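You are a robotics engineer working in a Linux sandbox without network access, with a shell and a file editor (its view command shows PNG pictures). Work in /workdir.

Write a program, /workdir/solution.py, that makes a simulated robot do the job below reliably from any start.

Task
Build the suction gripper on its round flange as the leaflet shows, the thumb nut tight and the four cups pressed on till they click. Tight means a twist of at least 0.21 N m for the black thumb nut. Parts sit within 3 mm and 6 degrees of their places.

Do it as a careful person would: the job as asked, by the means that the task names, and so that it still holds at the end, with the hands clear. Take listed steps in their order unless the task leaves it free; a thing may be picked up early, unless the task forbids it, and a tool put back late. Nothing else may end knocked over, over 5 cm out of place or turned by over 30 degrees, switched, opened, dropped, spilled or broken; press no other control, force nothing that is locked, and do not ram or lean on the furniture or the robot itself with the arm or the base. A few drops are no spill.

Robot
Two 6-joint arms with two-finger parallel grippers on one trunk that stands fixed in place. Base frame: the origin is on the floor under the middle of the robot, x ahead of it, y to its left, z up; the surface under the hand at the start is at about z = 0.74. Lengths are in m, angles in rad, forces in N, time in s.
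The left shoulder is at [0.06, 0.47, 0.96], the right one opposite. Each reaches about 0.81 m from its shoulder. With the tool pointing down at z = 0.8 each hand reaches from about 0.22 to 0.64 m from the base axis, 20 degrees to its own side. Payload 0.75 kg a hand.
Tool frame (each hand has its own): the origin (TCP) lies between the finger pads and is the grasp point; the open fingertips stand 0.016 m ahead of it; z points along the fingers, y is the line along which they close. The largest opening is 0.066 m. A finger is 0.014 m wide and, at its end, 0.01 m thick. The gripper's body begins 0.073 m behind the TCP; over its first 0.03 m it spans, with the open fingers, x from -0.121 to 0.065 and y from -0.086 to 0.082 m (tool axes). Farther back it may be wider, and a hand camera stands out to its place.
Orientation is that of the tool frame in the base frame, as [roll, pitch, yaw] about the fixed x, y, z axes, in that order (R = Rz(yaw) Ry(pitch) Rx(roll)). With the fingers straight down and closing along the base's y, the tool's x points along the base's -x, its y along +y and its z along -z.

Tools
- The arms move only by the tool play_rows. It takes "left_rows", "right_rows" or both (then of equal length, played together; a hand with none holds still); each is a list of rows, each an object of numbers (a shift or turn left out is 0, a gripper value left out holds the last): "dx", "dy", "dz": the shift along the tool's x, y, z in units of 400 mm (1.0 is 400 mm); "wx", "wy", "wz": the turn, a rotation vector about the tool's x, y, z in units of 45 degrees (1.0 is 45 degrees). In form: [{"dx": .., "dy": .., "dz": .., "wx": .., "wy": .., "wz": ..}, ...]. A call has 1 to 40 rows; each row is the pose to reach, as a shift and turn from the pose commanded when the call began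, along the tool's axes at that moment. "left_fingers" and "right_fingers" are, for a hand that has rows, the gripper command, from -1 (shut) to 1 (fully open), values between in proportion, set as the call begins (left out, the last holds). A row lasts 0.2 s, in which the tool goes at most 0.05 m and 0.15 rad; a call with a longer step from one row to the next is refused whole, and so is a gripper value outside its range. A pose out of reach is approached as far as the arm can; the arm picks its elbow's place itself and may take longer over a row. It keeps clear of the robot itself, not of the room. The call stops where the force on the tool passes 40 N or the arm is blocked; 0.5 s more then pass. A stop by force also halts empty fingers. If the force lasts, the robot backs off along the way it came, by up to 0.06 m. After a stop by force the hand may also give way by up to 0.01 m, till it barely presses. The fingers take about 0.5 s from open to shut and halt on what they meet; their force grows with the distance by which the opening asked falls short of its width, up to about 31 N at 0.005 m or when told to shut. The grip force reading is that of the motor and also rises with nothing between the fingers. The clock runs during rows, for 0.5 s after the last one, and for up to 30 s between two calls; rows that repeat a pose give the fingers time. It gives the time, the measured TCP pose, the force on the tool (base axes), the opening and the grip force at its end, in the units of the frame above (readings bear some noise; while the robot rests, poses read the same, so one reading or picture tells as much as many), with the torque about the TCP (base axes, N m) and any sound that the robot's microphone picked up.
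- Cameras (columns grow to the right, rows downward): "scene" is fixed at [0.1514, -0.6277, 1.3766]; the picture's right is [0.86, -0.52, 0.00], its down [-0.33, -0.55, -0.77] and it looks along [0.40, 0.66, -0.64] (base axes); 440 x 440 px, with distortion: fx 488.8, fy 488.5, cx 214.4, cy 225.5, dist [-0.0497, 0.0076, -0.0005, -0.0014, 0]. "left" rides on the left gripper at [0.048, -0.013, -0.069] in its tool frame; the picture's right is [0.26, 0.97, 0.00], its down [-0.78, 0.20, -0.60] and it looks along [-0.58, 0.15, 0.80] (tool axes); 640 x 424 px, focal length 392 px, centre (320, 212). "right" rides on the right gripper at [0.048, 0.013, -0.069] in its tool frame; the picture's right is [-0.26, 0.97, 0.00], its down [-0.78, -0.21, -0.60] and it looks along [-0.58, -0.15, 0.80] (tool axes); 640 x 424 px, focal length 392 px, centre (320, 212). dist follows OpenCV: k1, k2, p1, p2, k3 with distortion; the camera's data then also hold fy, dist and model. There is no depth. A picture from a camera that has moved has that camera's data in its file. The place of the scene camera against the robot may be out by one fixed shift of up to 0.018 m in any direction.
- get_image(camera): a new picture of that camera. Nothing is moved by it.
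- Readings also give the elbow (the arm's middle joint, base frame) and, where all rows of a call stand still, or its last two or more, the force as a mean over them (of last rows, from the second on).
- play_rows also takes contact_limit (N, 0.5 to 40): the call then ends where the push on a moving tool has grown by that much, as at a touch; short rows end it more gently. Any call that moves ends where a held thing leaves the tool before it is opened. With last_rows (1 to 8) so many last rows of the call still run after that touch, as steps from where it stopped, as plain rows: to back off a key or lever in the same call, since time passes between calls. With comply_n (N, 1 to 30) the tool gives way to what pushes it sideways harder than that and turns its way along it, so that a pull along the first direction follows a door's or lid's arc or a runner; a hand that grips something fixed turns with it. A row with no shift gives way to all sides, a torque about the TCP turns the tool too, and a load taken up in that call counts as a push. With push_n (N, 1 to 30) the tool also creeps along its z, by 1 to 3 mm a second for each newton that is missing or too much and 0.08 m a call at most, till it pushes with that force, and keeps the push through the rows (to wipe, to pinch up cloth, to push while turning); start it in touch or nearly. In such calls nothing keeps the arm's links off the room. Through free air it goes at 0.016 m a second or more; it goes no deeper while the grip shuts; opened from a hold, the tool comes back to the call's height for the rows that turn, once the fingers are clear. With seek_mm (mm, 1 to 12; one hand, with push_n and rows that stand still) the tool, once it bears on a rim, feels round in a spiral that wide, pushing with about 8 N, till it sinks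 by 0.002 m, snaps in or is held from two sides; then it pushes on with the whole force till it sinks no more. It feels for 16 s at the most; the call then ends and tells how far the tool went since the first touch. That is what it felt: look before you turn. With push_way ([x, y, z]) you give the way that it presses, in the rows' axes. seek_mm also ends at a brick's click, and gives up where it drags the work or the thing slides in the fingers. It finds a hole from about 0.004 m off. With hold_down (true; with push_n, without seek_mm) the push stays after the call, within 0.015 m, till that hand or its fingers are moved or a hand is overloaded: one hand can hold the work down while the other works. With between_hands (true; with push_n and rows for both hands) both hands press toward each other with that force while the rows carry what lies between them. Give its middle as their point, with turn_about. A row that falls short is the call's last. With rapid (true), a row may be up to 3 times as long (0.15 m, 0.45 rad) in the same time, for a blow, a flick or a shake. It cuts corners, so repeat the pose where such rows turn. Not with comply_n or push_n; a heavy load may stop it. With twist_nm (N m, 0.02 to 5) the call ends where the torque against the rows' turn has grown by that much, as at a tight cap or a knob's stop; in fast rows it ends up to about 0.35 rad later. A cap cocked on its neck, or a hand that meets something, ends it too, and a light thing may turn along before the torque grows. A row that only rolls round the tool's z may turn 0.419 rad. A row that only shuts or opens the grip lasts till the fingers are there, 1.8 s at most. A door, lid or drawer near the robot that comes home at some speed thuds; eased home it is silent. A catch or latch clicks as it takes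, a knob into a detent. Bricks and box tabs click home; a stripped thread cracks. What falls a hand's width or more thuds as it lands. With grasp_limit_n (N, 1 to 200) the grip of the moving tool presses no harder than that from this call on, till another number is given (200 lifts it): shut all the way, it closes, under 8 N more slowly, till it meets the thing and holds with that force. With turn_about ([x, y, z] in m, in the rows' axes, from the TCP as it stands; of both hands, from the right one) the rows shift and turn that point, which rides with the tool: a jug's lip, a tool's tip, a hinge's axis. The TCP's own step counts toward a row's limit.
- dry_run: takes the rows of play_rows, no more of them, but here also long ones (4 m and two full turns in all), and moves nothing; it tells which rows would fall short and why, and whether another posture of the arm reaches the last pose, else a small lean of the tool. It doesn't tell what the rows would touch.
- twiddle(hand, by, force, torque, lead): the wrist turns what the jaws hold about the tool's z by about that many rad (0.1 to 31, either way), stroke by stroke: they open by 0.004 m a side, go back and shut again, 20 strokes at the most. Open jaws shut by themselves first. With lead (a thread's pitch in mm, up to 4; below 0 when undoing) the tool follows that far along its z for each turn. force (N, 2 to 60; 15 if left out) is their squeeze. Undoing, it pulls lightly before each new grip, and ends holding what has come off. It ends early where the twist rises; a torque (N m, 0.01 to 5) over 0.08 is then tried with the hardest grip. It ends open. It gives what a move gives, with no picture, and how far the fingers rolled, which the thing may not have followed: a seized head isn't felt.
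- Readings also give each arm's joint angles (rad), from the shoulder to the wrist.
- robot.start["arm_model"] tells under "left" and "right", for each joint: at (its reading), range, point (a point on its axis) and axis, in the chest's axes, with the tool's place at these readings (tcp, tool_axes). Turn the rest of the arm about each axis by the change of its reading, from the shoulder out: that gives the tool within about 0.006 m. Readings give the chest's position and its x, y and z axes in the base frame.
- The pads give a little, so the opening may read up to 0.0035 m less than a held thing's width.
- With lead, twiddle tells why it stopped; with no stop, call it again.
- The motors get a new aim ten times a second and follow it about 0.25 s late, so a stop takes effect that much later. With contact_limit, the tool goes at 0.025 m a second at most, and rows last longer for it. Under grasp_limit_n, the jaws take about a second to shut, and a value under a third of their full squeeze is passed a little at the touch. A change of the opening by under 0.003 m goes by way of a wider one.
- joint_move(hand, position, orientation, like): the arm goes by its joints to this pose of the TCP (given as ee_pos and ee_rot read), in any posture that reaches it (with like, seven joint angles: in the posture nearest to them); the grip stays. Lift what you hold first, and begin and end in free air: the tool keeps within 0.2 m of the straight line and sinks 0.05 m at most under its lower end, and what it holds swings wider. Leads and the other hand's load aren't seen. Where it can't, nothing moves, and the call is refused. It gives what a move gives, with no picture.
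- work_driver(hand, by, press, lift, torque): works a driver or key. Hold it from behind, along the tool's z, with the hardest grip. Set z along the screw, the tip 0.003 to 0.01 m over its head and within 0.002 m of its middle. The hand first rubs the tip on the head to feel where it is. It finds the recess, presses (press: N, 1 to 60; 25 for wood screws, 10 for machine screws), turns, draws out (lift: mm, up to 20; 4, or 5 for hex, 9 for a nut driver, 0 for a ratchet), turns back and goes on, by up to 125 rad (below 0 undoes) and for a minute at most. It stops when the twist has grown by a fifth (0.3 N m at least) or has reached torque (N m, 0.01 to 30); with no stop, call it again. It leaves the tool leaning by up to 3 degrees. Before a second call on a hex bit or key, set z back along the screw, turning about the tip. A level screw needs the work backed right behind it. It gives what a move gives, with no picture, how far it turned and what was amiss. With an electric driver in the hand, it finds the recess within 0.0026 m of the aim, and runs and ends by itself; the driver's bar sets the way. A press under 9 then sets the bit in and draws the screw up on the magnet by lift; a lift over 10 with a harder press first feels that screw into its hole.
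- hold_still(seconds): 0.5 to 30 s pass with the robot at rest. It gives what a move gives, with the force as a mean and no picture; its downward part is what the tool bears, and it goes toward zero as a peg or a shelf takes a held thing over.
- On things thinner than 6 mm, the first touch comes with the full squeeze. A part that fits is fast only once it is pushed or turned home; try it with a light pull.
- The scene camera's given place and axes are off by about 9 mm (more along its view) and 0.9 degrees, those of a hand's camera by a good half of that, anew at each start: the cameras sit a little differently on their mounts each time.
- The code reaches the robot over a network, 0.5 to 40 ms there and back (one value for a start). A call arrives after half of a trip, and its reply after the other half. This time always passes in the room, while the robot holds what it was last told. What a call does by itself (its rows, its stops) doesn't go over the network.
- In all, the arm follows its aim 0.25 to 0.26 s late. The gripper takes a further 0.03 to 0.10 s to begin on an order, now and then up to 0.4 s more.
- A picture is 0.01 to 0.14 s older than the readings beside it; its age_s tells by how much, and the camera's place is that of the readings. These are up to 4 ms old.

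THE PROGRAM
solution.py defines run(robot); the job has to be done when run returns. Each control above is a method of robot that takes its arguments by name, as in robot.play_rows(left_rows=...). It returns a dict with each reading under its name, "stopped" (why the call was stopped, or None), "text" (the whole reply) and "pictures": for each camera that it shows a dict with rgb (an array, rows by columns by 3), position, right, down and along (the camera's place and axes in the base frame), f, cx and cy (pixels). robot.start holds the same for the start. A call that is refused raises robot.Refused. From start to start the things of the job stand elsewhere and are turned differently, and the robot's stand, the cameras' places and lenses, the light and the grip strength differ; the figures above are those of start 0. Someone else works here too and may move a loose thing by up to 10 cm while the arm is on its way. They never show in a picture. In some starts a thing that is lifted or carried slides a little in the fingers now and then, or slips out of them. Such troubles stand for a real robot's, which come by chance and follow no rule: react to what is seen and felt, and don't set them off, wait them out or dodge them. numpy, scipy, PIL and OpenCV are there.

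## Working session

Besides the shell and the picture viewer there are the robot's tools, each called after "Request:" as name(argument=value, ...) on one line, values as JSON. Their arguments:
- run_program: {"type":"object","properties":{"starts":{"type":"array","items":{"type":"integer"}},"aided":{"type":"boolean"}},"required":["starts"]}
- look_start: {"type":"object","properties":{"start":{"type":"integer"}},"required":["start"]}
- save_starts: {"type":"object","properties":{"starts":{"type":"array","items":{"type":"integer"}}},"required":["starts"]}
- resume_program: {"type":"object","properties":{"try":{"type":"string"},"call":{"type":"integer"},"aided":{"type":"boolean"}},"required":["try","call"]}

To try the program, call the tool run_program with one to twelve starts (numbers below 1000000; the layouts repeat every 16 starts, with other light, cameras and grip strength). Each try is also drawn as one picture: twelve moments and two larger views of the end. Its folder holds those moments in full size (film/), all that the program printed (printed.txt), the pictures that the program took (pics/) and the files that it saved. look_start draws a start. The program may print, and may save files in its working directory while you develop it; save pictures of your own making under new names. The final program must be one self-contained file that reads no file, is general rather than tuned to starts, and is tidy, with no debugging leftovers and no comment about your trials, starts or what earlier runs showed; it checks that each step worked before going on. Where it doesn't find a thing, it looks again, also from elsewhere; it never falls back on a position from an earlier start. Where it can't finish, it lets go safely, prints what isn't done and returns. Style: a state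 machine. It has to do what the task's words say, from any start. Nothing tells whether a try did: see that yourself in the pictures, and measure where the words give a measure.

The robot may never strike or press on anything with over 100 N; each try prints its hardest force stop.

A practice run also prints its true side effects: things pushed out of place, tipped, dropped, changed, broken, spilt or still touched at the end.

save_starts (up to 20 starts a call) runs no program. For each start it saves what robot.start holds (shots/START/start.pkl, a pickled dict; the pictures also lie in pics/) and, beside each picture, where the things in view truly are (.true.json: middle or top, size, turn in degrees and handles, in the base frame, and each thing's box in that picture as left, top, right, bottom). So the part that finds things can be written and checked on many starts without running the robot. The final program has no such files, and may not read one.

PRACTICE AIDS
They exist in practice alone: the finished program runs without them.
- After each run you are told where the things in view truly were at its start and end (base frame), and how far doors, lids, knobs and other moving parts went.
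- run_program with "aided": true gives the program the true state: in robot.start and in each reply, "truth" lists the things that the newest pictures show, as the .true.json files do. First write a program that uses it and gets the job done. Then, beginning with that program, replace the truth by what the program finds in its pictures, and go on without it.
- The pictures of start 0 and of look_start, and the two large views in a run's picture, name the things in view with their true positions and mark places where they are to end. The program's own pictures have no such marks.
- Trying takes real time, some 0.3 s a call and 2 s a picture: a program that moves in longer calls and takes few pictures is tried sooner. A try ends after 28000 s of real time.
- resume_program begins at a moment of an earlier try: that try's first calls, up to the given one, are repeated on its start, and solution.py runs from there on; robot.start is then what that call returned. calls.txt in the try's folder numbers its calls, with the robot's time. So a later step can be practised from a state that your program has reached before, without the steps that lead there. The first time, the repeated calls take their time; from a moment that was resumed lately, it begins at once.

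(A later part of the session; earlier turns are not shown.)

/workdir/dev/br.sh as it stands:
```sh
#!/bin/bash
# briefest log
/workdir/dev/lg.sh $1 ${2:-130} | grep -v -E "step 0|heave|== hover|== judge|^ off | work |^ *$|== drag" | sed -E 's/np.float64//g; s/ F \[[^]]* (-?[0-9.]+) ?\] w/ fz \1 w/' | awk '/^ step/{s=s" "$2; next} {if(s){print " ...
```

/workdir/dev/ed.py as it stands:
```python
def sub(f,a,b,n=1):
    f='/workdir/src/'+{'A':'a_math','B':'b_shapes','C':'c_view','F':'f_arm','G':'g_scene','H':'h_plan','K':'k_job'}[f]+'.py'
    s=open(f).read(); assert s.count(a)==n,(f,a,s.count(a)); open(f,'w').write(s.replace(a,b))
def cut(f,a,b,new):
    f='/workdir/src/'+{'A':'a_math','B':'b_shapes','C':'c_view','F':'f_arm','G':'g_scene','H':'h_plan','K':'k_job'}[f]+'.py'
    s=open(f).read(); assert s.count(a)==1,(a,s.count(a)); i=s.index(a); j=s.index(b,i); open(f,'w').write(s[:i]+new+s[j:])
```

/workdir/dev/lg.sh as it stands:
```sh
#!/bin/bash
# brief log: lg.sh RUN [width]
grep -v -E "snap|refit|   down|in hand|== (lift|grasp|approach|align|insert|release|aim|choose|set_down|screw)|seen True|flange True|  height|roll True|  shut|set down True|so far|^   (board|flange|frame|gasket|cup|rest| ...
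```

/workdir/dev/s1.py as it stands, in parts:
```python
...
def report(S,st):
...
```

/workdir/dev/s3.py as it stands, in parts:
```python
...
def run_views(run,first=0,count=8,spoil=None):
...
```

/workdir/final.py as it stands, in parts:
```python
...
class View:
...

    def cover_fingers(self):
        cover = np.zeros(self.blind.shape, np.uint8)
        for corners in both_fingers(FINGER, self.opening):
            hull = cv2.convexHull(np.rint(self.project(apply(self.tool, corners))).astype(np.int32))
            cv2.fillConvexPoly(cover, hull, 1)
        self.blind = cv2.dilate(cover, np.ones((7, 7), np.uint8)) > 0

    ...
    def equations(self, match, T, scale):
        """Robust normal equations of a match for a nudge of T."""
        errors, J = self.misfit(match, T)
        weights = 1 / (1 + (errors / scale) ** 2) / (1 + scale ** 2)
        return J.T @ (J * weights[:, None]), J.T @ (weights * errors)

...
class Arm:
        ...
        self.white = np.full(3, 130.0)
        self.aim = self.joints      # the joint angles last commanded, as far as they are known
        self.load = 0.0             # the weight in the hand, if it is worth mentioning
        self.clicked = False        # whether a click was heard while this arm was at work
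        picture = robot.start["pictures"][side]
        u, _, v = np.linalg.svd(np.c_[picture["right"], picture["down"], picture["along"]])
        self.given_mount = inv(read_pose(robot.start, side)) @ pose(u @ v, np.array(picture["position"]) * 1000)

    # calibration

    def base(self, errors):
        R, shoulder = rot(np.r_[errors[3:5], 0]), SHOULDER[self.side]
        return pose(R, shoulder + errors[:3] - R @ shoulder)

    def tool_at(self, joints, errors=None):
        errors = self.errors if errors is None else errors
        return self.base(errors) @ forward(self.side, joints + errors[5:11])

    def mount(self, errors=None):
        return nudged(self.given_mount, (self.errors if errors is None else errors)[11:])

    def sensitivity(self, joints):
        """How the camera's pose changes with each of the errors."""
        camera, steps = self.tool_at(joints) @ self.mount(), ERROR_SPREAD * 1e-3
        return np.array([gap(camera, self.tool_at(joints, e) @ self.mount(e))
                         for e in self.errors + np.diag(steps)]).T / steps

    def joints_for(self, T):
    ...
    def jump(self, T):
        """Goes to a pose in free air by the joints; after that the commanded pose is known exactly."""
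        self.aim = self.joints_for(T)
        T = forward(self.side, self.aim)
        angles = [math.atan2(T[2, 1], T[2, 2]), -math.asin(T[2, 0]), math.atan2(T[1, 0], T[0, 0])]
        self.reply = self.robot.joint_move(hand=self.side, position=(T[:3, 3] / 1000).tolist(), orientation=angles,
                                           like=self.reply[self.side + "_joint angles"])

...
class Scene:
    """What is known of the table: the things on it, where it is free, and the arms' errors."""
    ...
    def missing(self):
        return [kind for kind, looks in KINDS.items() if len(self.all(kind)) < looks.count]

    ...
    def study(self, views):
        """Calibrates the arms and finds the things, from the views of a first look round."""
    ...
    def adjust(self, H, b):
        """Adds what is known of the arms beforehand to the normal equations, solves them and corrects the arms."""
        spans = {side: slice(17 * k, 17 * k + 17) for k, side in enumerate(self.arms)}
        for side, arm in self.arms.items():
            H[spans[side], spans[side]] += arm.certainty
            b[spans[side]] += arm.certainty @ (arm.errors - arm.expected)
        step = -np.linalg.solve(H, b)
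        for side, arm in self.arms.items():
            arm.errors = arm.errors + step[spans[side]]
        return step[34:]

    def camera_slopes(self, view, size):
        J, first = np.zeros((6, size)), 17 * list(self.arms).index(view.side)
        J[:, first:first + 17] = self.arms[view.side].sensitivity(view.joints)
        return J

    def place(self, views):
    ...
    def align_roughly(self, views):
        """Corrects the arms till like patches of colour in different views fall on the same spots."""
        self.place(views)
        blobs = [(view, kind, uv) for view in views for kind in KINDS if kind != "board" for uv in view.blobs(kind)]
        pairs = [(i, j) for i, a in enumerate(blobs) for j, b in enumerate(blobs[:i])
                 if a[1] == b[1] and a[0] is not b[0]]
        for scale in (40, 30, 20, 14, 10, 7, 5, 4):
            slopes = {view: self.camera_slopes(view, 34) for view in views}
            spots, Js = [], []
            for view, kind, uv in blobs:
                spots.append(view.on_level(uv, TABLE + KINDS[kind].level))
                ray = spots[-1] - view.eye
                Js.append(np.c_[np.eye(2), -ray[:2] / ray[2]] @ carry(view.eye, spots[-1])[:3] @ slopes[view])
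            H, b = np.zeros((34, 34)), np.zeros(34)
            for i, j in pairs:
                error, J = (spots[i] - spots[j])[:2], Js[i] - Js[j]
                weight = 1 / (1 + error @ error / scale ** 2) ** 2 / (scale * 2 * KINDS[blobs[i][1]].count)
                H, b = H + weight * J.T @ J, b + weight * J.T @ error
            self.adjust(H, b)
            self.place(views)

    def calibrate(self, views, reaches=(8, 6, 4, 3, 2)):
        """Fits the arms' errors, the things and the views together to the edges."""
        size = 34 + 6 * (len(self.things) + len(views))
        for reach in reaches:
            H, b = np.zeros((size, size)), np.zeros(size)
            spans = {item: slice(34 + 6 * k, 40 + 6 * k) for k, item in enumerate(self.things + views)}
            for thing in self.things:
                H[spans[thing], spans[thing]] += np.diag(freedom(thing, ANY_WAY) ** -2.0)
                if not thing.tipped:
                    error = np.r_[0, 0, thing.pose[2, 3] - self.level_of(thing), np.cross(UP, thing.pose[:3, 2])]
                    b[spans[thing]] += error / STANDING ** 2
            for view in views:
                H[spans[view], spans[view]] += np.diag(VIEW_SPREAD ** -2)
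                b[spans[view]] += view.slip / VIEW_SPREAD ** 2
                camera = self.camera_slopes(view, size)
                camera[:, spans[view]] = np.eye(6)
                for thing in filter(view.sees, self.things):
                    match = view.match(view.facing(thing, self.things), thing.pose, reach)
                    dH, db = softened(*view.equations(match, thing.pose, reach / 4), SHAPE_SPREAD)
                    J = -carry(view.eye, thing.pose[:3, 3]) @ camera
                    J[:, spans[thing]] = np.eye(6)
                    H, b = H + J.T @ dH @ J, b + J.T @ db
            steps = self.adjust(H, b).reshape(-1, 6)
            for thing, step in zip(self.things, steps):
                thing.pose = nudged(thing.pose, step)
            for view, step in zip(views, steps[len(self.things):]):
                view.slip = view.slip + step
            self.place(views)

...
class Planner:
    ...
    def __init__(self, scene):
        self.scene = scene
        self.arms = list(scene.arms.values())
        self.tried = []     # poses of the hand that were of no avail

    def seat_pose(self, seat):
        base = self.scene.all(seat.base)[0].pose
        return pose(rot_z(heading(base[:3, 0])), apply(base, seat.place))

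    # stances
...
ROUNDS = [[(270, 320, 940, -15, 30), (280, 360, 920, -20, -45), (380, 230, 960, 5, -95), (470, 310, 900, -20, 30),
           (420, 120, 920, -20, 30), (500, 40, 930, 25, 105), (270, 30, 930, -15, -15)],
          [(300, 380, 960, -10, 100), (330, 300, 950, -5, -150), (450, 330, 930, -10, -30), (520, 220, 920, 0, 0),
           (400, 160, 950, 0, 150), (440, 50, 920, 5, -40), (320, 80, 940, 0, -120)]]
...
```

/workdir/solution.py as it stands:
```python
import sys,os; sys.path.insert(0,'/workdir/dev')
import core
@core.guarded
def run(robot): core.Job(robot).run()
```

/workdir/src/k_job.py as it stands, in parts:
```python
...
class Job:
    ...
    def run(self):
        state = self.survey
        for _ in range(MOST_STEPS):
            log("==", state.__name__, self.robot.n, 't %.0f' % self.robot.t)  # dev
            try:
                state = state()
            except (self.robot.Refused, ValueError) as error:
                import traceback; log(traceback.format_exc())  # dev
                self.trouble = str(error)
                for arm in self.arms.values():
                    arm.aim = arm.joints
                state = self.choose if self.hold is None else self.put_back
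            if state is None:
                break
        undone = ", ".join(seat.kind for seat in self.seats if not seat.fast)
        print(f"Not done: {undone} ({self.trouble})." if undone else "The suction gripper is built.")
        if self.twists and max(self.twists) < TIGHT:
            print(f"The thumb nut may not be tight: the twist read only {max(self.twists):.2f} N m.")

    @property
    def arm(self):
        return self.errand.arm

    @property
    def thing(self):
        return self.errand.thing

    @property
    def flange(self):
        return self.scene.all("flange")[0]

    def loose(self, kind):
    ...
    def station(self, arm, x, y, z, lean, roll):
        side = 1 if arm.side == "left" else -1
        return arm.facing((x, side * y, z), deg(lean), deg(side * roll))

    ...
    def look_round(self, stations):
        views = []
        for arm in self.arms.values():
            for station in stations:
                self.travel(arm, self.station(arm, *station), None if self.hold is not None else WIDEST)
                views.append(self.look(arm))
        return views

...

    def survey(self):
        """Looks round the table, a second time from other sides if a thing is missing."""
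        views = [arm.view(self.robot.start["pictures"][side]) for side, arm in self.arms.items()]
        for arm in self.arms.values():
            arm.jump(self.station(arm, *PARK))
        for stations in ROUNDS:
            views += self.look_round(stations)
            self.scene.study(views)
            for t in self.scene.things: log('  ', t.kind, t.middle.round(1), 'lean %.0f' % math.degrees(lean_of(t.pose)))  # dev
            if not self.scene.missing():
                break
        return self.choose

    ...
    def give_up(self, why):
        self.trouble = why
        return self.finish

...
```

```bash
cd /workdir; cp -r src src_035b 2>/dev/null; cat > dev/_e.py <<'E'
from ed import *
sub('G','''        spans = {side: slice(17 * k, 17 * k + 17) for k, side in enumerate(self.arms)}
        for side, arm in self.arms.items():
            H[spans[side], spans[side]] += arm.certainty
            b[spans[side]] += arm.certainty @ (arm.errors - arm.expected)
        step = -np.linalg.solve(H, b)
        for side, arm in self.arms.items():
            arm.errors = arm.errors + step[spans[side]]
        return step[34:]

    def camera_slopes(self, view, size):
        J, first = np.zeros((6, size)), 17 * list(self.arms).index(view.side)
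        J[:, first:first + 17] = self.arms[view.side].sensitivity(view.joints)
        return J
''','''        for side, arm in self.arms.items():
            H[self.span(side), self.span(side)] += arm.certainty
            b[self.span(side)] += arm.certainty @ (arm.errors - arm.expected)
        step = -np.linalg.solve(H, b)
        for side, arm in self.arms.items():
            arm.errors = arm.errors + step[self.span(side)]
        return step[self.unknowns:]

    def camera_slopes(self, view, size):
        J = np.zeros((6, size))
        J[:, self.span(view.side)] = self.arms[view.side].sensitivity(view.joints)
        return J
''')
sub('G','''    # calibration

    def adjust''','''    # calibration

    @property
    def unknowns(self):
        """How many errors the arms have in all. They come first in the normal equations."""
        return len(ERROR_SPREAD) * len(self.arms)

    def span(self, side):
        first = len(ERROR_SPREAD) * list(self.arms).index(side)
        return slice(first, first + len(ERROR_SPREAD))

    def adjust''')
sub('G','self.camera_slopes(view, 34)','self.camera_slopes(view, self.unknowns)')
sub('G','H, b = np.zeros((34, 34)), np.zeros(34)','H, b = np.zeros((self.unknowns, self.unknowns)), np.zeros(self.unknowns)')
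sub('G','''        size = 34 + 6 * (len(self.things) + len(views))
        for reach in reaches:
            H, b = np.zeros((size, size)), np.zeros(size)
            spans = {item: slice(34 + 6 * k, 40 + 6 * k) for k, item in enumerate(self.things + views)}
''','''        size = self.unknowns + 6 * (len(self.things) + len(views))
        spans = {item: slice(k, k + 6) for k, item in zip(range(self.unknowns, size, 6), self.things + views)}
        for reach in reaches:
            H, b = np.zeros((size, size)), np.zeros(size)
''')
sub('H','''        self.arms = list(scene.arms.values())
        self.tried = []     # poses of the hand that were of no avail
''','''        self.tried = []     # poses of the hand that were of no avail

    @property
    def arms(self):
        return list(self.scene.arms.values())
''')
sub('C','''    def cover_fingers(self):''','''    @property
    def burnt_out(self):
        return (self.rgb.min(2) > 245).mean() > 0.4

    def cover_fingers(self):''')
sub('K','''        state = self.survey
''','''        state = self.get_ready
''')
sub('K','''    def survey(self):
        """Looks round the table, a second time from other sides if a thing is missing."""
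        views = [arm.view(self.robot.start["pictures"][side]) for side, arm in self.arms.items()]
        for arm in self.arms.values():
            arm.jump(self.station(arm, *PARK))
        for stations in ROUNDS:
''','''    def get_ready(self):
        """Parks the hands. One whose camera is of no use stays there, and the other does what it can reach."""
        for side, arm in list(self.arms.items()):
            view = arm.view(self.robot.start["pictures"][side])
            arm.jump(self.station(arm, *PARK))
            if view.burnt_out:
                print(f"The {side} camera's pictures are burnt out, so that hand is not used.")
                del self.arms[side]
            else:
                self.first_views.append(view)
        return self.survey if self.arms else self.give_up("no hand's camera shows anything")

    def survey(self):
        """Looks round the table, a second time from other sides if a thing is missing."""
        views = list(self.first_views)
        for stations in ROUNDS:
''')
E
echo; for d in runs/02[5-9]_start* runs/03*_start*; do st=${d##*start}; [ $st -lt 1000 ] && [ -f $d/log.txt ] && echo "$d $(grep -c '  slipped' $d/log.txt) $(grep -c 'heard: .*thud' $d/replies.txt) $(tail -1 $d/printed.txt | cut -c1-60)"; done | awk '{n++; s+=$2; if($2>0||$4!="The") print} END{print n,s}'
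```

```text
runs/025_start67 1 0 The suction gripper is built.
runs/025_start75 0 0 Not done: gasket, frame, washer, nut, cup, cup, cup, cup (th
runs/026_start75 0 0 
runs/026_start78 0 0 
runs/027_start90 1 1 The suction gripper is built.
runs/027_start94 1 1 The suction gripper is built.
runs/029_start112 1 1 Not done: pin, gasket, frame, washer, nut, cup, cup, cup, cu
runs/029_start113 1 1 Not done: pin, gasket, frame, washer, nut, cup, cup, cup, cu
runs/029_start114 2 1 ERR TimeoutError('dev guard')
runs/029_start115 3 2 The suction gripper is built.
runs/029_start117 1 0 Not done: pin, gasket, frame, washer, nut, cup, cup, cup, cu
runs/029_start119 3 0 The suction gripper is built.
runs/029_start120 3 0 The suction gripper is built.
runs/029_start121 3 0 Not done: nut, cup, cup, cup, cup (the nut would not go on).
runs/029_start122 3 0 ERR TimeoutError('dev guard')
runs/029_start124 3 1 The suction gripper is built.
runs/029_start125 1 0 Not done: pin, gasket, frame, washer, nut, cup, cup, cup, cu
runs/029_start127 2 0 Not done: pin, gasket, frame, washer, nut, cup, cup, cup, cu
runs/031_start135 1 0 The suction gripper is built.
runs/031_start137 3 1 The suction gripper is built.
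runs/031_start138 1 1 The suction gripper is built.
runs/033_start148 2 0 The suction gripper is built.
runs/033_start151 1 0 The suction gripper is built.
runs/033_start152 0 0 Not done: cup (no hand can take the cup to its place).
runs/033_start153 1 1 The suction gripper is built.
runs/035_start166 0 0 Not done: pin, pin, gasket, frame, washer, nut, cup, cup, cu
70 38
```

```bash
cd /workdir/dev; rm -rf ../src_035b; export OMP_NUM_THREADS=1 OPENBLAS_NUM_THREADS=1; python3 - <<'E'
s=open('_e.py').read(); i=s.index("sub('K','''        state = self.survey")
s=s[:i]+"""sub('K','''        for stations in ROUNDS:
            views += self.look_round(stations)
''','''        for view in [view for view in views if view.burnt_out]:
            print(f"The {view.side} camera's pictures are burnt out, so that hand stays parked.")
            views.remove(view)
            del self.arms[view.side]
        if not self.arms:
            return self.give_up("neither hand's camera shows anything")
        for stations in ROUNDS:
            views += self.look_round(stations)
''')
"""
open('_e.py','w').write(s)
E
python3 _e.py && cat > _t.py <<'E'
from s3 import *
arms,V=run_views('035_start166',count=15)
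print([v.burnt_out for v in V]); del arms['right']; V=[v for v in V if v.side=='left']
S=Scene(arms); S.study(V); print(S.missing()); report(S,6)
arms,V=run_views('035_start165'); S=Scene(arms); S.study(V); print(S.missing()); report(S,165%16)
E
python3 -u _t.py; cat wrap_drop.py; python3 build.py
```

```text
[np.False_, np.False_, np.False_, np.False_, np.False_, np.False_, np.False_, np.False_, np.False_, np.False_, np.False_, np.False_, np.False_, np.False_, np.False_, np.True_, np.True_, np.True_, np.True_, np.True_, np.True_, np.True_, np.True_, np.True_, np.True_, np.True_, np.True_, np.True_, np.True_, np.True_]
['cup']
6 n=11 sc 0.9994 [11.4  6.8] boa 0.00 0.2|fla 0.00 0.4|fra 0.00 0.1|gas 0.00 0.2|cup 0.00 0.2|cup 0.00 0.4 T148/147|res 0.00 0.2|nut 0.00 0.2|was 0.00 0.3|pin 0.00 0.1|pin 0.00 0.6
[]
5 n=13 sc 0.9993 [ 0.4 -2.5] boa 0.00 0.4|fla 0.00 0.3|fra 0.00 0.2|gas 0.00 0.0|cup 0.00 0.5|cup 0.00 0.3|cup 0.00 0.1|cup 0.00 0.4|res 0.00 0.2|nut 0.00 0.4|was 0.00 0.3|pin 0.00 0.1|pin 0.00 0.3
import sys,os; sys.path.insert(0,'/workdir/dev')
import core, numpy as np
@core.guarded
def run(robot):
    n=core.start_no(); rng=np.random.default_rng(n); J=core.Job(robot); core.MOST_CALLS[:]=1500,3300
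    over,flight=[(['pin','cup'],['washer']),(['washer','gasket'],['pin','cup']),(['pin','nut'],['frame']),(['cup','frame'],['pin','nut','flange'])][n//2%4]
    core.with_drops(J,flight,rng); core.drops_over(J,over,rng); J.run()
unused: []
undefined: set()
2583 lines
```

```bash
cd /workdir; sed -i 's/    core.with_drops(J,flight,rng); core.drops_over(J,over,rng); J.run()/    if n>1000: core.with_drops(J,flight,rng); core.drops_over(J,over,rng)\n    J.run()/' dev/wrap_drop.py; cat dev/wrap_drop.py; cp dev/wrap_drop.py solution.py; cp -r src src_036
```

```text
import sys,os; sys.path.insert(0,'/workdir/dev')
import core, numpy as np
@core.guarded
def run(robot):
    n=core.start_no(); rng=np.random.default_rng(n); J=core.Job(robot); core.MOST_CALLS[:]=1500,3300
    over,flight=[(['pin','cup'],['washer']),(['washer','gasket'],['pin','cup']),(['pin','nut'],['frame']),(['cup','frame'],['pin','nut','flange'])][n//2%4]
    if n>1000: core.with_drops(J,flight,rng); core.drops_over(J,over,rng)
    J.run()
```

Request:
run_program(starts=[1038,1039,1040,1041,1042,1043,1044,166])

```text
start 1038: the program ran to its end; ended at 2056 s after 1016 calls; force stops 0; side effects: none; picture: runs/040_start1038/film.png
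truly, at the start (base frame, m): gripper flange middle [0.402, 0.155, 0.777], turned -12.0 degrees; dowel pin middle [0.496, 0.157, 0.755], turned -103.0 degrees; dowel pin middle [0.519, 0.106, 0.755], turned -121.0 degrees; red gasket middle [0.285, 0.134, 0.742], turned -55.0 degrees; blue cup frame middle [0.442, 0.313, 0.758], turned -15.0 degrees; thick washer middle [0.292, 0.025, 0.742], turned -159.0 degrees; black thumb nut middle [0.293, -0.143, 0.747], turned -124.0 degrees; orange suction cup middle [0.305, 0.23, 0.754], turned 77.0 degrees; orange suction cup middle [0.355, -0.06, 0.753], turned 34.0 degrees; orange suction cup middle [0.498, -0.261, 0.754], turned 136.0 degrees; orange suction cup middle [0.527, 0.066, 0.754], turned 6.0 degrees; wooden rest block middle [0.325, 0.3, 0.747], turned -90.0 degrees; wooden parts board middle [0.431, -0.08, 0.749], turned -93.0 degrees; gripper leaflet middle [0.692, 0.143, 0.873], turned -99.0 degrees
truly, at the end (base frame, m): gripper flange middle [0.405, 0.153, 0.777], turned -67.0 degrees; blue cup frame middle [0.405, 0.153, 0.804], turned -67.0 degrees; black thumb nut middle [0.405, 0.153, 0.809], turned -121.0 degrees; orange suction cup middle [0.414, 0.217, 0.826], turned -78.0 degrees; orange suction cup middle [0.395, 0.089, 0.826], turned 106.0 degrees; orange suction cup middle [0.352, 0.19, 0.826], turned -158.0 degrees; new element middle [0.395, -0.49, 0.767], turned -90.0 degrees; wooden rest block middle [0.325, 0.3, 0.747], turned -90.0 degrees; clogged element middle [0.435, -0.64, 0.799], turned -90.0 degrees; wooden parts board middle [0.431, -0.08, 0.749], turned -93.0 degrees
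Not done: cup (no cup is to be seen).

start 1039: the program ran to its end; ended at 338 s after 138 calls; force stops 0; side effects: none; picture: runs/040_start1039/film.png
truly, at the start (base frame, m): gripper flange middle [0.552, 0.065, 0.777], turned -172.0 degrees; dowel pin middle [0.269, 0.136, 0.755], turned -31.0 degrees; dowel pin middle [0.42, 0.112, 0.755], turned -50.0 degrees; red gasket middle [0.297, -0.019, 0.742], turned -140.0 degrees; blue cup frame middle [0.563, 0.327, 0.758], turned 166.0 degrees; thick washer middle [0.347, -0.187, 0.742], turned 158.0 degrees; black thumb nut middle [0.463, 0.191, 0.747], turned -109.0 degrees; orange suction cup middle [0.369, -0.249, 0.754], turned 161.0 degrees; orange suction cup middle [0.566, -0.096, 0.754], turned -100.0 degrees; orange suction cup middle [0.36, 0.058, 0.754], turned 77.0 degrees; orange suction cup middle [0.482, -0.297, 0.754], turned -180.0 degrees; wooden parts board middle [0.435, -0.125, 0.749], turned -90.0 degrees; wooden rest block middle [0.325, 0.25, 0.747], turned -90.0 degrees
truly, at the end (base frame, m): gripper flange middle [0.481, 0.175, 0.785], turned -160.0 degrees; dowel pin middle [0.269, 0.136, 0.755], turned -31.0 degrees; dowel pin middle [0.42, 0.112, 0.755], turned -50.0 degrees; red gasket middle [0.297, -0.019, 0.742], turned -140.0 degrees; blue cup frame middle [0.563, 0.327, 0.758], turned 166.0 degrees; thick washer middle [0.347, -0.187, 0.742], turned 158.0 degrees; orange suction cup middle [0.369, -0.249, 0.754], turned 161.0 degrees; orange suction cup middle [0.566, -0.096, 0.754], turned -100.0 degrees; orange suction cup middle [0.482, -0.297, 0.754], turned -180.0 degrees; new element middle [0.395, -0.54, 0.767], turned -90.0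 degrees; red mushroom head middle [0.345, 0.61, 0.754], turned -90.0 degrees; white fuse middle [0.47, 0.623, 0.765], turned -90.0 degrees; orange lamp lens middle [0.31, 0.68, 0.751], turned -90.0 degrees; grey fuse cap middle [0.38, 0.68, 0.754], turned -90.0 degrees; white fuse middle [0.47, 0.663, 0.765], turned -90.0 degrees; wooden parts board middle [0.435, -0.125, 0.749], turned -90.0 degrees
Not done: pin, pin, gasket, frame, washer, nut, cup, cup, cup, cup (the flange is not seen standing anywhere).

start 1040: the program ran to its end; ended at 1451 s after 840 calls; force stops 0; side effects: none; picture: runs/040_start1040/film.png
truly, at the start (base frame, m): gripper flange middle [0.464, 0.042, 0.777], turned -102.0 degrees; dowel pin middle [0.417, -0.292, 0.755], turned -21.0 degrees; dowel pin middle [0.367, 0.148, 0.755], turned -88.0 degrees; red gasket middle [0.277, -0.048, 0.742], turned 83.0 degrees; blue cup frame middle [0.497, 0.248, 0.758], turned 140.0 degrees; thick washer middle [0.314, -0.261, 0.742], turned 4.0 degrees; black thumb nut middle [0.361, 0.089, 0.747], turned 141.0 degrees; orange suction cup middle [0.292, -0.131, 0.754], turned 72.0 degrees; orange suction cup middle [0.632, -0.185, 0.754], turned 180.0 degrees; orange suction cup middle [0.314, -0.192, 0.754], turned -63.0 degrees; orange suction cup middle [0.364, -0.026, 0.754], turned -50.0 degrees; wooden parts board middle [0.435, -0.175, 0.749], turned -90.0 degrees; wooden rest block middle [0.325, 0.2, 0.747], turned -90.0 degrees; red mushroom head middle [0.345, 0.56, 0.754], turned -90.0 degrees; white fuse middle [0.47, 0.573, 0.765], turned -90.0 degrees
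truly, at the end (base frame, m): gripper flange middle [0.451, 0.121, 0.777], turned -138.0 degrees; dowel pin middle [0.43, 0.103, 0.783], turned -82.0 degrees; red gasket middle [0.45, 0.122, 0.784], turned 42.0 degrees; blue cup frame middle [0.451, 0.121, 0.804], turned 42.0 degrees; black thumb nut middle [0.451, 0.121, 0.809], turned 153.0 degrees; orange suction cup middle [0.387, 0.11, 0.826], turned 39.0 degrees; orange suction cup middle [0.514, 0.132, 0.826], turned -83.0 degrees; orange suction cup middle [0.432, 0.06, 0.826], turned -141.0 degrees; orange suction cup middle [0.469, 0.183, 0.826], turned -31.0 degrees; new element middle [0.395, -0.59, 0.767], turned -90.0 degrees; wooden rest block middle [0.325, 0.2, 0.747], turned -90.0 degrees; white fuse middle [0.47, 0.573, 0.765], turned -90.0 degrees; white fuse middle [0.47, 0.613, 0.765], turned -90.0 degrees; wooden parts board middle [0.435, -0.175, 0.749], turned -90.0 degrees; clear relay middle [0.545, 0.585, 0.766], turned -90.0 degrees; dark parts rack middle [0.505, 0.635, 0.75], turned -90.0 degrees
The suction gripper is built.

start 1041: the program ran to its end; ended at 1386 s after 764 calls; force stops 0; side effects: none; picture: runs/040_start1041/film.png
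truly, at the start (base frame, m): gripper flange middle [0.35, 0.138, 0.777], turned -151.0 degrees; dowel pin middle [0.28, -0.025, 0.755], turned 33.0 degrees; dowel pin middle [0.425, -0.236, 0.755], turned -7.0 degrees; red gasket middle [0.534, 0.171, 0.751], turned 33.0 degrees; blue cup frame middle [0.465, 0.301, 0.758], turned -169.0 degrees; thick washer middle [0.372, -0.191, 0.742], turned 148.0 degrees; black thumb nut middle [0.507, 0.142, 0.747], turned -157.0 degrees; orange suction cup middle [0.314, -0.148, 0.754], turned 121.0 degrees; orange suction cup middle [0.54, 0.031, 0.754], turned 135.0 degrees; orange suction cup middle [0.454, 0.099, 0.754], turned 86.0 degrees; orange suction cup middle [0.563, -0.147, 0.754], turned 167.0 degrees; wooden rest block middle [0.325, 0.3, 0.747], turned -90.0 degrees; wooden parts board middle [0.435, -0.075, 0.749], turned -90.0 degrees; gripper leaflet middle [0.741, 0.15, 0.873], turned -93.0 degrees
truly, at the end (base frame, m): gripper flange middle [0.35, 0.134, 0.777], turned 157.0 degrees; dowel pin middle [0.325, 0.145, 0.783], turned -103.0 degrees; dowel pin middle [0.375, 0.124, 0.783], turned 34.0 degrees; red gasket middle [0.351, 0.134, 0.784], turned -22.0 degrees; blue cup frame middle [0.35, 0.134, 0.804], turned 157.0 degrees; thick washer middle [0.35, 0.134, 0.8], turned -84.0 degrees; black thumb nut middle [0.35, 0.134, 0.809], turned 148.0 degrees; orange suction cup middle [0.286, 0.124, 0.826], turned 62.0 degrees; orange suction cup middle [0.312, 0.187, 0.826], turned -179.0 degrees; orange suction cup middle [0.414, 0.144, 0.826], turned 122.0 degrees; orange suction cup middle [0.387, 0.081, 0.826], turned 157.0 degrees; new element middle [0.395, -0.49, 0.767], turned -90.0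 degrees; wooden rest block middle [0.325, 0.3, 0.747], turned -90.0 degrees; clogged element middle [0.435, -0.64, 0.799], turned -90.0 degrees; red mushroom head middle [0.345, 0.66, 0.754], turned -90.0 degrees; white fuse middle [0.47, 0.673, 0.765], turned -90.0 degrees
The suction gripper is built.

start 1042: the program ran to its end; ended at 2573 s after 1501 calls; force stops 0; side effects: none; picture: runs/040_start1042/film.png
truly, at the start (base frame, m): gripper flange middle [0.368, 0.046, 0.777], turned 32.0 degrees; dowel pin middle [0.247, 0.043, 0.755], turned -23.0 degrees; dowel pin middle [0.332, 0.138, 0.755], turned 18.0 degrees; red gasket middle [0.306, 0.281, 0.742], turned 72.0 degrees; blue cup frame middle [0.473, 0.257, 0.758], turned 18.0 degrees; thick washer middle [0.518, 0.087, 0.742], turned -165.0 degrees; black thumb nut middle [0.293, -0.271, 0.747], turned -96.0 degrees; orange suction cup middle [0.372, -0.347, 0.754], turned -77.0 degrees; orange suction cup middle [0.449, -0.332, 0.754], turned 84.0 degrees; orange suction cup middle [0.553, -0.181, 0.754], turned 131.0 degrees; orange suction cup middle [0.54, 0.03, 0.754], turned -111.0 degrees; wooden rest block middle [0.325, 0.2, 0.747], turned -90.0 degrees; wooden parts board middle [0.435, -0.175, 0.749], turned -90.0 degrees; gripper leaflet middle [0.708, -0.004, 0.873], turned -94.0 degrees
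truly, at the end (base frame, m): gripper flange middle [0.333, 0.036, 0.777], turned -17.0 degrees; dowel pin middle [0.359, 0.028, 0.783], turned -26.0 degrees; dowel pin middle [0.307, 0.044, 0.783], turned 148.0 degrees; red gasket middle [0.333, 0.037, 0.784], turned -17.0 degrees; blue cup frame middle [0.333, 0.036, 0.804], turned 163.0 degrees; black thumb nut middle [0.333, 0.036, 0.809], turned 74.0 degrees; orange suction cup middle [0.376, -0.013, 0.826], turned 104.0 degrees; orange suction cup middle [0.271, 0.019, 0.826], turned -150.0 degrees; orange suction cup middle [0.29, 0.084, 0.826], turned -156.0 degrees; orange suction cup middle [0.396, 0.053, 0.826], turned -173.0 degrees; wooden rest block middle [0.325, 0.2, 0.747], turned -90.0 degrees; wooden parts board middle [0.435, -0.175, 0.749], turned -90.0 degrees; new element middle [0.395, -0.59, 0.767], turned -90.0 degrees; gripper leaflet middle [0.708, -0.004, 0.873], turned -94.0 degrees
ERR TimeoutError('dev guard')

start 1043: the program ran to its end; ended at 1915 s after 977 calls; force stops 0; side effects: sg cup3 on the floor; picture: runs/040_start1043/film.png
truly, at the start (base frame, m): gripper flange middle [0.404, 0.001, 0.777], turned -177.0 degrees; dowel pin middle [0.382, -0.104, 0.755], turned -136.0 degrees; dowel pin middle [0.589, -0.25, 0.755], turned 23.0 degrees; red gasket middle [0.338, 0.145, 0.751], turned -100.0 degrees; blue cup frame middle [0.503, 0.241, 0.758], turned -11.0 degrees; thick washer middle [0.402, -0.246, 0.742], turned 174.0 degrees; black thumb nut middle [0.533, -0.062, 0.747], turned 109.0 degrees; orange suction cup middle [0.439, 0.111, 0.754], turned -55.0 degrees; orange suction cup middle [0.541, 0.001, 0.754], turned -153.0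 degrees; orange suction cup middle [0.511, 0.118, 0.754], turned 31.0 degrees; orange suction cup middle [0.338, -0.172, 0.754], turned -159.0 degrees; wooden rest block middle [0.37, 0.15, 0.747], turned -88.0 degrees; wooden parts board middle [0.485, -0.225, 0.749], turned -90.0 degrees
truly, at the end (base frame, m): gripper flange middle [0.367, 0.033, 0.777], turned 90.0 degrees; dowel pin middle [0.367, 0.006, 0.783], turned 152.0 degrees; red gasket middle [0.367, 0.033, 0.784], turned 89.0 degrees; blue cup frame middle [0.368, 0.033, 0.804], turned -90.0 degrees; black thumb nut middle [0.367, 0.033, 0.809], turned 46.0 degrees; orange suction cup middle [0.334, 0.088, 0.826], turned 15.0 degrees; orange suction cup middle [0.334, -0.022, 0.826], turned -120.0 degrees; orange suction cup middle [0.402, 0.088, 0.826], turned -15.0 degrees; wooden rest block middle [0.37, 0.15, 0.747], turned -88.0 degrees; wooden parts board middle [0.485, -0.225, 0.749], turned -90.0 degrees; new element middle [0.445, -0.64, 0.767], turned -90.0 degrees
Not done: cup (no cup is to be seen).

start 1044: the program ran to its end; ended at 1235 s after 733 calls; force stops 0; side effects: none; picture: runs/040_start1044/film.png
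truly, at the start (base frame, m): gripper flange middle [0.382, -0.002, 0.777], turned -90.0 degrees; dowel pin middle [0.279, -0.249, 0.755], turned 175.0 degrees; dowel pin middle [0.46, 0.083, 0.755], turned 147.0 degrees; red gasket middle [0.596, -0.042, 0.742], turned 72.0 degrees; blue cup frame middle [0.513, 0.212, 0.758], turned 95.0 degrees; thick washer middle [0.322, -0.148, 0.742], turned 133.0 degrees; black thumb nut middle [0.34, -0.221, 0.747], turned -171.0 degrees; orange suction cup middle [0.414, 0.126, 0.754], turned -110.0 degrees; orange suction cup middle [0.594, -0.143, 0.754], turned -93.0 degrees; orange suction cup middle [0.348, 0.104, 0.754], turned 27.0 degrees; orange suction cup middle [0.62, -0.233, 0.754], turned -93.0 degrees; wooden parts board middle [0.435, -0.175, 0.749], turned -90.0 degrees; wooden rest block middle [0.325, 0.2, 0.747], turned -90.0 degrees
truly, at the end (base frame, m): gripper flange middle [0.33, 0.005, 0.777], turned -166.0 degrees; dowel pin middle [0.304, -0.002, 0.783], turned 80.0 degrees; red gasket middle [0.33, 0.004, 0.784], turned 14.0 degrees; blue cup frame middle [0.33, 0.005, 0.804], turned 15.0 degrees; black thumb nut middle [0.33, 0.005, 0.809], turned -69.0 degrees; orange suction cup middle [0.374, 0.052, 0.826], turned -94.0 degrees; orange suction cup middle [0.392, -0.014, 0.826], turned -81.0 degrees; orange suction cup middle [0.268, 0.024, 0.826], turned -39.0 degrees; orange suction cup middle [0.285, -0.042, 0.826], turned -126.0 degrees; red mushroom head middle [0.345, 0.56, 0.754], turned -90.0 degrees; new element middle [0.395, -0.59, 0.767], turned -90.0 degrees; wooden rest block middle [0.325, 0.2, 0.747], turned -90.0 degrees; white fuse middle [0.47, 0.573, 0.765],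 turned -90.0 degrees; orange lamp lens middle [0.31, 0.63, 0.751], turned -90.0 degrees; grey fuse cap middle [0.38, 0.63, 0.754], turned -90.0 degrees; white fuse middle [0.47, 0.613, 0.765], turned -90.0 degrees
The suction gripper is built.

start 166: the program ran to its end; ended at 452 s after 291 calls; force stops 0; side effects: none; picture: runs/040_start166/film.png
truly, at the start (base frame, m): gripper flange middle [0.541, 0.206, 0.777], turned 13.0 degrees; dowel pin middle [0.39, 0.094, 0.755], turned -127.0 degrees; dowel pin middle [0.419, 0.003, 0.755], turned 134.0 degrees; red gasket middle [0.297, 0.267, 0.742], turned 6.0 degrees; blue cup frame middle [0.554, 0.009, 0.758], turned -31.0 degrees; thick washer middle [0.553, -0.172, 0.742], turned 5.0 degrees; orange suction cup middle [0.428, -0.165, 0.762], turned 93.0 degrees; orange suction cup middle [0.293, -0.255, 0.754], turned -33.0 degrees; orange suction cup middle [0.376, -0.031, 0.754], turned 60.0 degrees; orange suction cup middle [0.404, -0.048, 0.76], turned 4.0 degrees; wooden parts board middle [0.426, -0.193, 0.749], turned -85.0 degrees; wooden rest block middle [0.325, 0.2, 0.747], turned -90.0 degrees
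truly, at the end (base frame, m): gripper flange middle [0.503, 0.228, 0.777], turned -29.0 degrees; dowel pin middle [0.479, 0.242, 0.783], turned 54.0 degrees; dowel pin middle [0.526, 0.216, 0.783], turned 147.0 degrees; red gasket middle [0.503, 0.229, 0.784], turned -30.0 degrees; blue cup frame middle [0.502, 0.229, 0.804], turned 151.0 degrees; thick washer middle [0.553, -0.172, 0.742], turned 5.0 degrees; black thumb nut middle [0.305, -0.158, 0.747], turned 154.0 degrees; orange suction cup middle [0.428, -0.165, 0.762], turned 93.0 degrees; orange suction cup middle [0.293, -0.255, 0.754], turned -33.0 degrees; orange suction cup middle [0.376, -0.031, 0.754], turned 60.0 degrees; orange suction cup middle [0.404, -0.048, 0.76], turned 4.0 degrees; red mushroom head middle [0.345, 0.56, 0.754], turned -90.0 degrees; new element middle [0.395, -0.59, 0.767], turned -90.0 degrees; white fuse middle [0.47, 0.573, 0.765], turned -90.0 degrees; wooden parts board middle [0.426, -0.193, 0.749], turned -85.0 degrees; white fuse middle [0.47, 0.613, 0.765], turned -90.0 degrees
The right camera's pictures are burnt out, so that hand stays parked.
Not done: washer, nut, cup, cup, cup, cup (no hand can take the washer to its place).
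```

```bash
cd /workdir; for r in 1038 1039 1043; do echo "#### $r"; bash dev/br.sh 040_start$r 150 | grep -v -E "carve|CHECK|on flange|stalls|aside" | tail -n +2 | cut -c1-150 | awk 'NR>0' | tail -45; done
```

```text
#### 1038
== find 192 t 310
 found frame [430.2 223. 757.9] lean 0
 errand l frame (430,222) cost 4.9 take 0.7 lean 0 open 15 slant 0 -> [475. 310.] 0
== leave 219 t 351
 errand l frame (475,309) cost 0.1 take 0.1 lean 0 open 15 slant 0 -> seat
 errand l washer (289,23) cost 0.2 take 0.2 lean 0 open 16 slant 0 -> seat
 errand l nut (290,-145) cost 6.8 take 4.9 lean 29 open 16 slant 29 -> seat
 FORCED DROP nut [367. 68. 871.]
 flight stopped None fz -2.4 w0.1
== recover 328 t 494
 slipped fz -2.4 w0.1
== find 332 t 499
 found nut [363.8 71. 747.7] lean 0
 errand l nut (363,71) cost 0.2 take 0.2 lean 0 open 16 slant 0 -> seat
 errand none
== tighten 494 t 812
 TIGHT 0.41 0.27
 errand l cup (303,228) cost 0.1 take 0.1 lean 0 open 16 slant 0 -> seat
 FORCED DROP cup [325. 178. 858.] off [-24. -11. 46.]
== recover 519 t 858
 slipped fz 0.8 w0.0
== find 523 t 862
== find 529 t 874
== find 538 t 900
== find 567 t 971
 errand r cup (495,-263) cost 5.0 take 1.9 lean 30 open 16 slant 29 -> seat
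 errand l cup (525,63) cost 6.6 take 6.2 lean 15 open 16 slant 14 -> seat
== press 684 t 1206
 errand r cup (352,-62) cost 26.1 take 0.7 lean 10 open 16 slant 59 -> [305. 0.] 100
== leave 714 t 1266
== find 719 t 1271
 found cup [306.2 5.6 753.1] lean 71
== find 727 t 1294
== find 736 t 1325
== find 765 t 1397
 errand r cup (306,5) cost 7.4 take 4.1 lean 41 open 16 slant 29 -> [305. 0.] 0
== leave 821 t 1551
 errand l cup (304,-1) cost 0.3 take 0.3 lean 0 open 16 slant 0 -> seat
== find 866 t 1613
== find 875 t 1638
== find 904 t 1710
== find 939 t 1812
== find 950 t 1858
== find 979 t 1931
== finish 1014 t 2030
#### 1039
 errand l flange (556,67) cost 17.4 take 2.2 lean 30 open 15 slant 29 -> [405. 330.] 0
 drag [-21.96 20.43 0. ] 562.95
 FORCED DROP flange [489. 164. 810.]
 flight stopped None fz -1.6 w0.0
== recover 62 t 134
 slipped fz -1.6 w0.0
== find_base 66 t 139
== finish 136 t 320
#### 1043
 found gasket [427.5 83. 748.1] lean 17
 errand l gasket (427,82) cost 17.5 take 1.1 lean 0 open 0 slant 0 -> shove [ 35. -20. 0.]
== shove 258 t 439
 shove [-0.2 -0.1 -0.7] fz 1.1 w0.0
 shove [-0.3 0.5 -0. ] fz 2.2 w0.0
 shove [-0.3 -0.2 0.2] fz -0.3 w0.0
 shove [ 0.5 -1.1 -0.4] fz 1.2 w0.0
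== find 269 t 453
 found gasket [452.3 65.6 742.2] lean 0
 errand l gasket (452,65) cost 4.0 take 3.8 lean 7 open 16 slant 7 -> seat
 errand l frame (497,244) cost 0.4 take 0.2 lean 0 open 15 slant 0 -> seat
 seen False [0. 0. 0.] sup -0.05
== find 324 t 522
 found frame [564.9 192.9 757.9] lean 0
 errand l frame (564,192) cost 1.3 take 0.9 lean 14 open 15 slant 14 -> seat
 errand r washer (399,-242) cost 2.0 take 0.7 lean 14 open 16 slant 14 -> seat
 FORCED DROP washer [382. 58. 835.] off [17. 20. 37.]
== recover 393 t 622
 slipped fz 2. w0.0
== find 397 t 627
 found washer [385.4 64.9 752.1] lean 1
 errand l washer (385,64) cost 7.0 take 6.9 lean 1 open 10 slant 0 -> seat
 errand r nut (529,-57) cost 3.2 take 2.0 lean 22 open 16 slant 22 -> seat
 errand none
== tighten 600 t 1029
 TIGHT 0.34 0.33
 errand r cup (334,-169) cost 0.1 take 0.0 lean 0 open 16 slant 0 -> seat
 FORCED DROP cup [ 334. -139. 866.]
 flight stopped None fz -0.3 w0.3
== recover 625 t 1074
 slipped fz -0.3 w0.3
== find 629 t 1079
== find 635 t 1092
== find 645 t 1121
== find 674 t 1202
 errand l cup (434,114) cost 0.2 take 0.2 lean 0 open 16 slant 0 -> seat
 errand l cup (505,122) cost 0.8 take 0.7 lean 7 open 16 slant 7 -> seat
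 errand l cup (536,5) cost 7.0 take 4.1 lean 37 open 16 slant 37 -> seat
== find 827 t 1481
== find 836 t 1504
== find 865 t 1578
== find 900 t 1683
== find 911 t 1721
== find 940 t 1794
== finish 975 t 1897
```

```bash
cd /workdir; bash dev/br.sh 040_start1042 150 | grep -v -E "carve|CHECK|on flange|stalls|aside" | cut -c1-130 | head -120
```

```text
== survey 0 t 0
 errand l pin (324,138) cost 0.2 take 0.1 lean 0 open 16 slant 0 -> seat
 flange False [0. 0. 0. 0.] sup -0.01
 FORCED DROP pin [373. 88. 859.]
 flight stopped None fz -1. w0.0
== recover 54 t 133
 slipped fz -1.9 w0.0
== find 58 t 139
 found pin [385.8 102. 743.9] lean 90
 errand r flange (421,-2) cost 6.2 take 1.4 lean 15 open 16 slant 14 -> [325. 20.] 0
 drag [-20.66 -14.07 0. ] 556.74
== leave 107 t 206
 errand l pin (239,43) cost 0.4 take 0.2 lean 7 open 16 slant 7 -> seat
 errand l pin (385,102) cost 13.9 take 0.2 lean 0 open 16 slant 90 -> [385. 150.] 90
== leave 173 t 295
== find 178 t 300
 found pin [385.2 149.8 743.9] lean 90
 errand l pin (385,149) cost 11.6 take 5.3 lean 44 open 16 slant 45 -> seat
== draw_out 217 t 372
== draw_out 235 t 396
== draw_out 254 t 421
== draw_out 273 t 446
== put_back 275 t 448
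== leave 284 t 464
== find 289 t 468
 found pin [425.3 120.6 743.8] lean 90
 errand l pin (425,120) cost 12.3 take 5.9 lean 45 open 16 slant 45 -> seat
== draw_out 328 t 540
== draw_out 347 t 565
== draw_out 368 t 594
== draw_out 388 t 619
== put_back 390 t 622
== leave 399 t 638
== find 404 t 643
 found pin [387.1 150.9 743.9] lean 90
 errand l pin (387,150) cost 13.2 take 4.6 lean 37 open 16 slant 52 -> seat
== draw_out 441 t 714
== draw_out 465 t 752
== draw_out 487 t 785
== draw_out 507 t 811
== put_back 509 t 814
== leave 517 t 828
== find 522 t 833
 found pin [410.9 130.8 743.8] lean 90
 errand l pin (410,130) cost 17.1 take 1.4 lean 20 open 16 slant 70 -> [485. 160.] 90
== leave 549 t 881
== find 554 t 886
 found pin [485.2 160.3 743.8] lean 90
 errand l pin (485,160) cost 12.2 take 5.9 lean 44 open 16 slant 45 -> seat
== draw_out 588 t 952
== draw_out 608 t 980
== draw_out 627 t 1005
== draw_out 648 t 1034
== put_back 650 t 1036
== leave 659 t 1055
== find 664 t 1060
 found pin [423.5 108.8 743.8] lean 90
 errand l pin (423,108) cost 12.3 take 5.9 lean 44 open 16 slant 45 -> seat
== draw_out 701 t 1138
== draw_out 719 t 1162
== draw_out 741 t 1194
== draw_out 760 t 1222
== put_back 762 t 1224
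== leave 771 t 1239
== find 776 t 1243
 found pin [425.5 99.8 743.8] lean 90
 errand l pin (425,99) cost 22.2 take 3.3 lean 0 open 16 slant 90 -> [425. 100.] 90
== leave 802 t 1295
== find 807 t 1299
 found pin [425.4 101.3 743.8] lean 90
 errand r pin (425,101) cost 14.0 take 7.6 lean 45 open 16 slant 45 -> seat
 errand l gasket (299,281) cost 0.4 take 0.4 lean 0 open 16 slant 0 -> seat
 FORCED DROP gasket [282. 56. 849.] off [-16. 18. 67.]
== recover 870 t 1410
 slipped fz 1.1 w0.2
== find 874 t 1415
 found gasket [260.4 73.9 751.5] lean 33
 errand l gasket (260,73) cost 39.6 take 2.2 lean 0 open 0 slant 0 -> shove [-28. -28. 0.]
== shove 885 t 1465
 shove [ 0.2 -0. -0.3] fz 1.2 w0.1
 shove [0.6 0.8 0.3] fz 1. w0.1
 shove [-1.2 -0.8 -0.5] fz 1.5 w0.1
 shove [-0.4 -0.2 -0.2] fz 1.4 w0.1
== find 896 t 1479
 found gasket [255.8 74.3 750.7] lean 27
 errand l gasket (255,74) cost 22.6 take 6.1 lean 0 open 0 slant 0 -> shove [10. 39. 0.]
== shove 907 t 1516
 shove [ 0.1 1.1 -0.2] fz -2.3 w0.4
 shove [0.3 0.2 0.1] fz -1.5 w0.4
 shove [ 1. -0.3 0.2] fz -2.2 w0.4
 shove [-0.3 0. -0.2] fz -2.6 w0.4
== find 918 t 1530
 found gasket [253.6 89.5 748.1] lean 16
 errand l gasket (253,89) cost 15.4 take 5.6 lean 0 open 0 slant 0 -> shove [ 0. 40. 0.]
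== shove 929 t 1567
 shove [ 0.2 0.3 -0.1] fz -2.6 w0.3
 shove [ 0.1 0.9 -0.2] fz -2.5 w0.3
 shove [ 0.2 -0.5 -0.1] fz -2.1 w0.3
 shove [ 0.5 0.6 -0.3] fz -2.3 w0.3
== find 940 t 1582
 found gasket [253.4 91. 742.1] lean 0
 errand l flange (298,37) cost 15.8 take 0.3 lean 7 open 16 slant 7 -> drag [30. 0. 0.]
 drag [30. 0. 0.] 489.15
== leave 959 t 1640
 errand l gasket (253,90) cost 3.3 take 2.2 lean 22 open 16 slant 22 -> seat
 errand l frame (466,257) cost 0.2 take 0.1 lean 0 open 15 slant 0 -> seat
 errand l washer (511,86) cost 1.9 take 1.3 lean 15 open 16 slant 14 -> seat
 FORCED DROP washer [339. 58. 840.] off [11. 22. 42.]
== recover 1084 t 1808
 slipped fz 0.9 w0.1
== find 1088 t 1813
 found washer [338.2 58.9 800.6] lean 1
 errand l washer (338,58) cost 5.3 take 5.3 lean 1 open 16 slant 0 -> seat
 errand r nut (285,-270) cost 1.1 take 0.5 lean 15 open 16 slant 14 -> seat
 errand none
== tighten 1296 t 2234
 TIGHT 0.34 0.33
 errand r cup (440,-332) cost 0.1 take 0.0 lean 0 open 16 slant 0 -> seat
 FORCED DROP cup [274. -4. 868.]
 flight stopped None fz 1.8 w0.0
```

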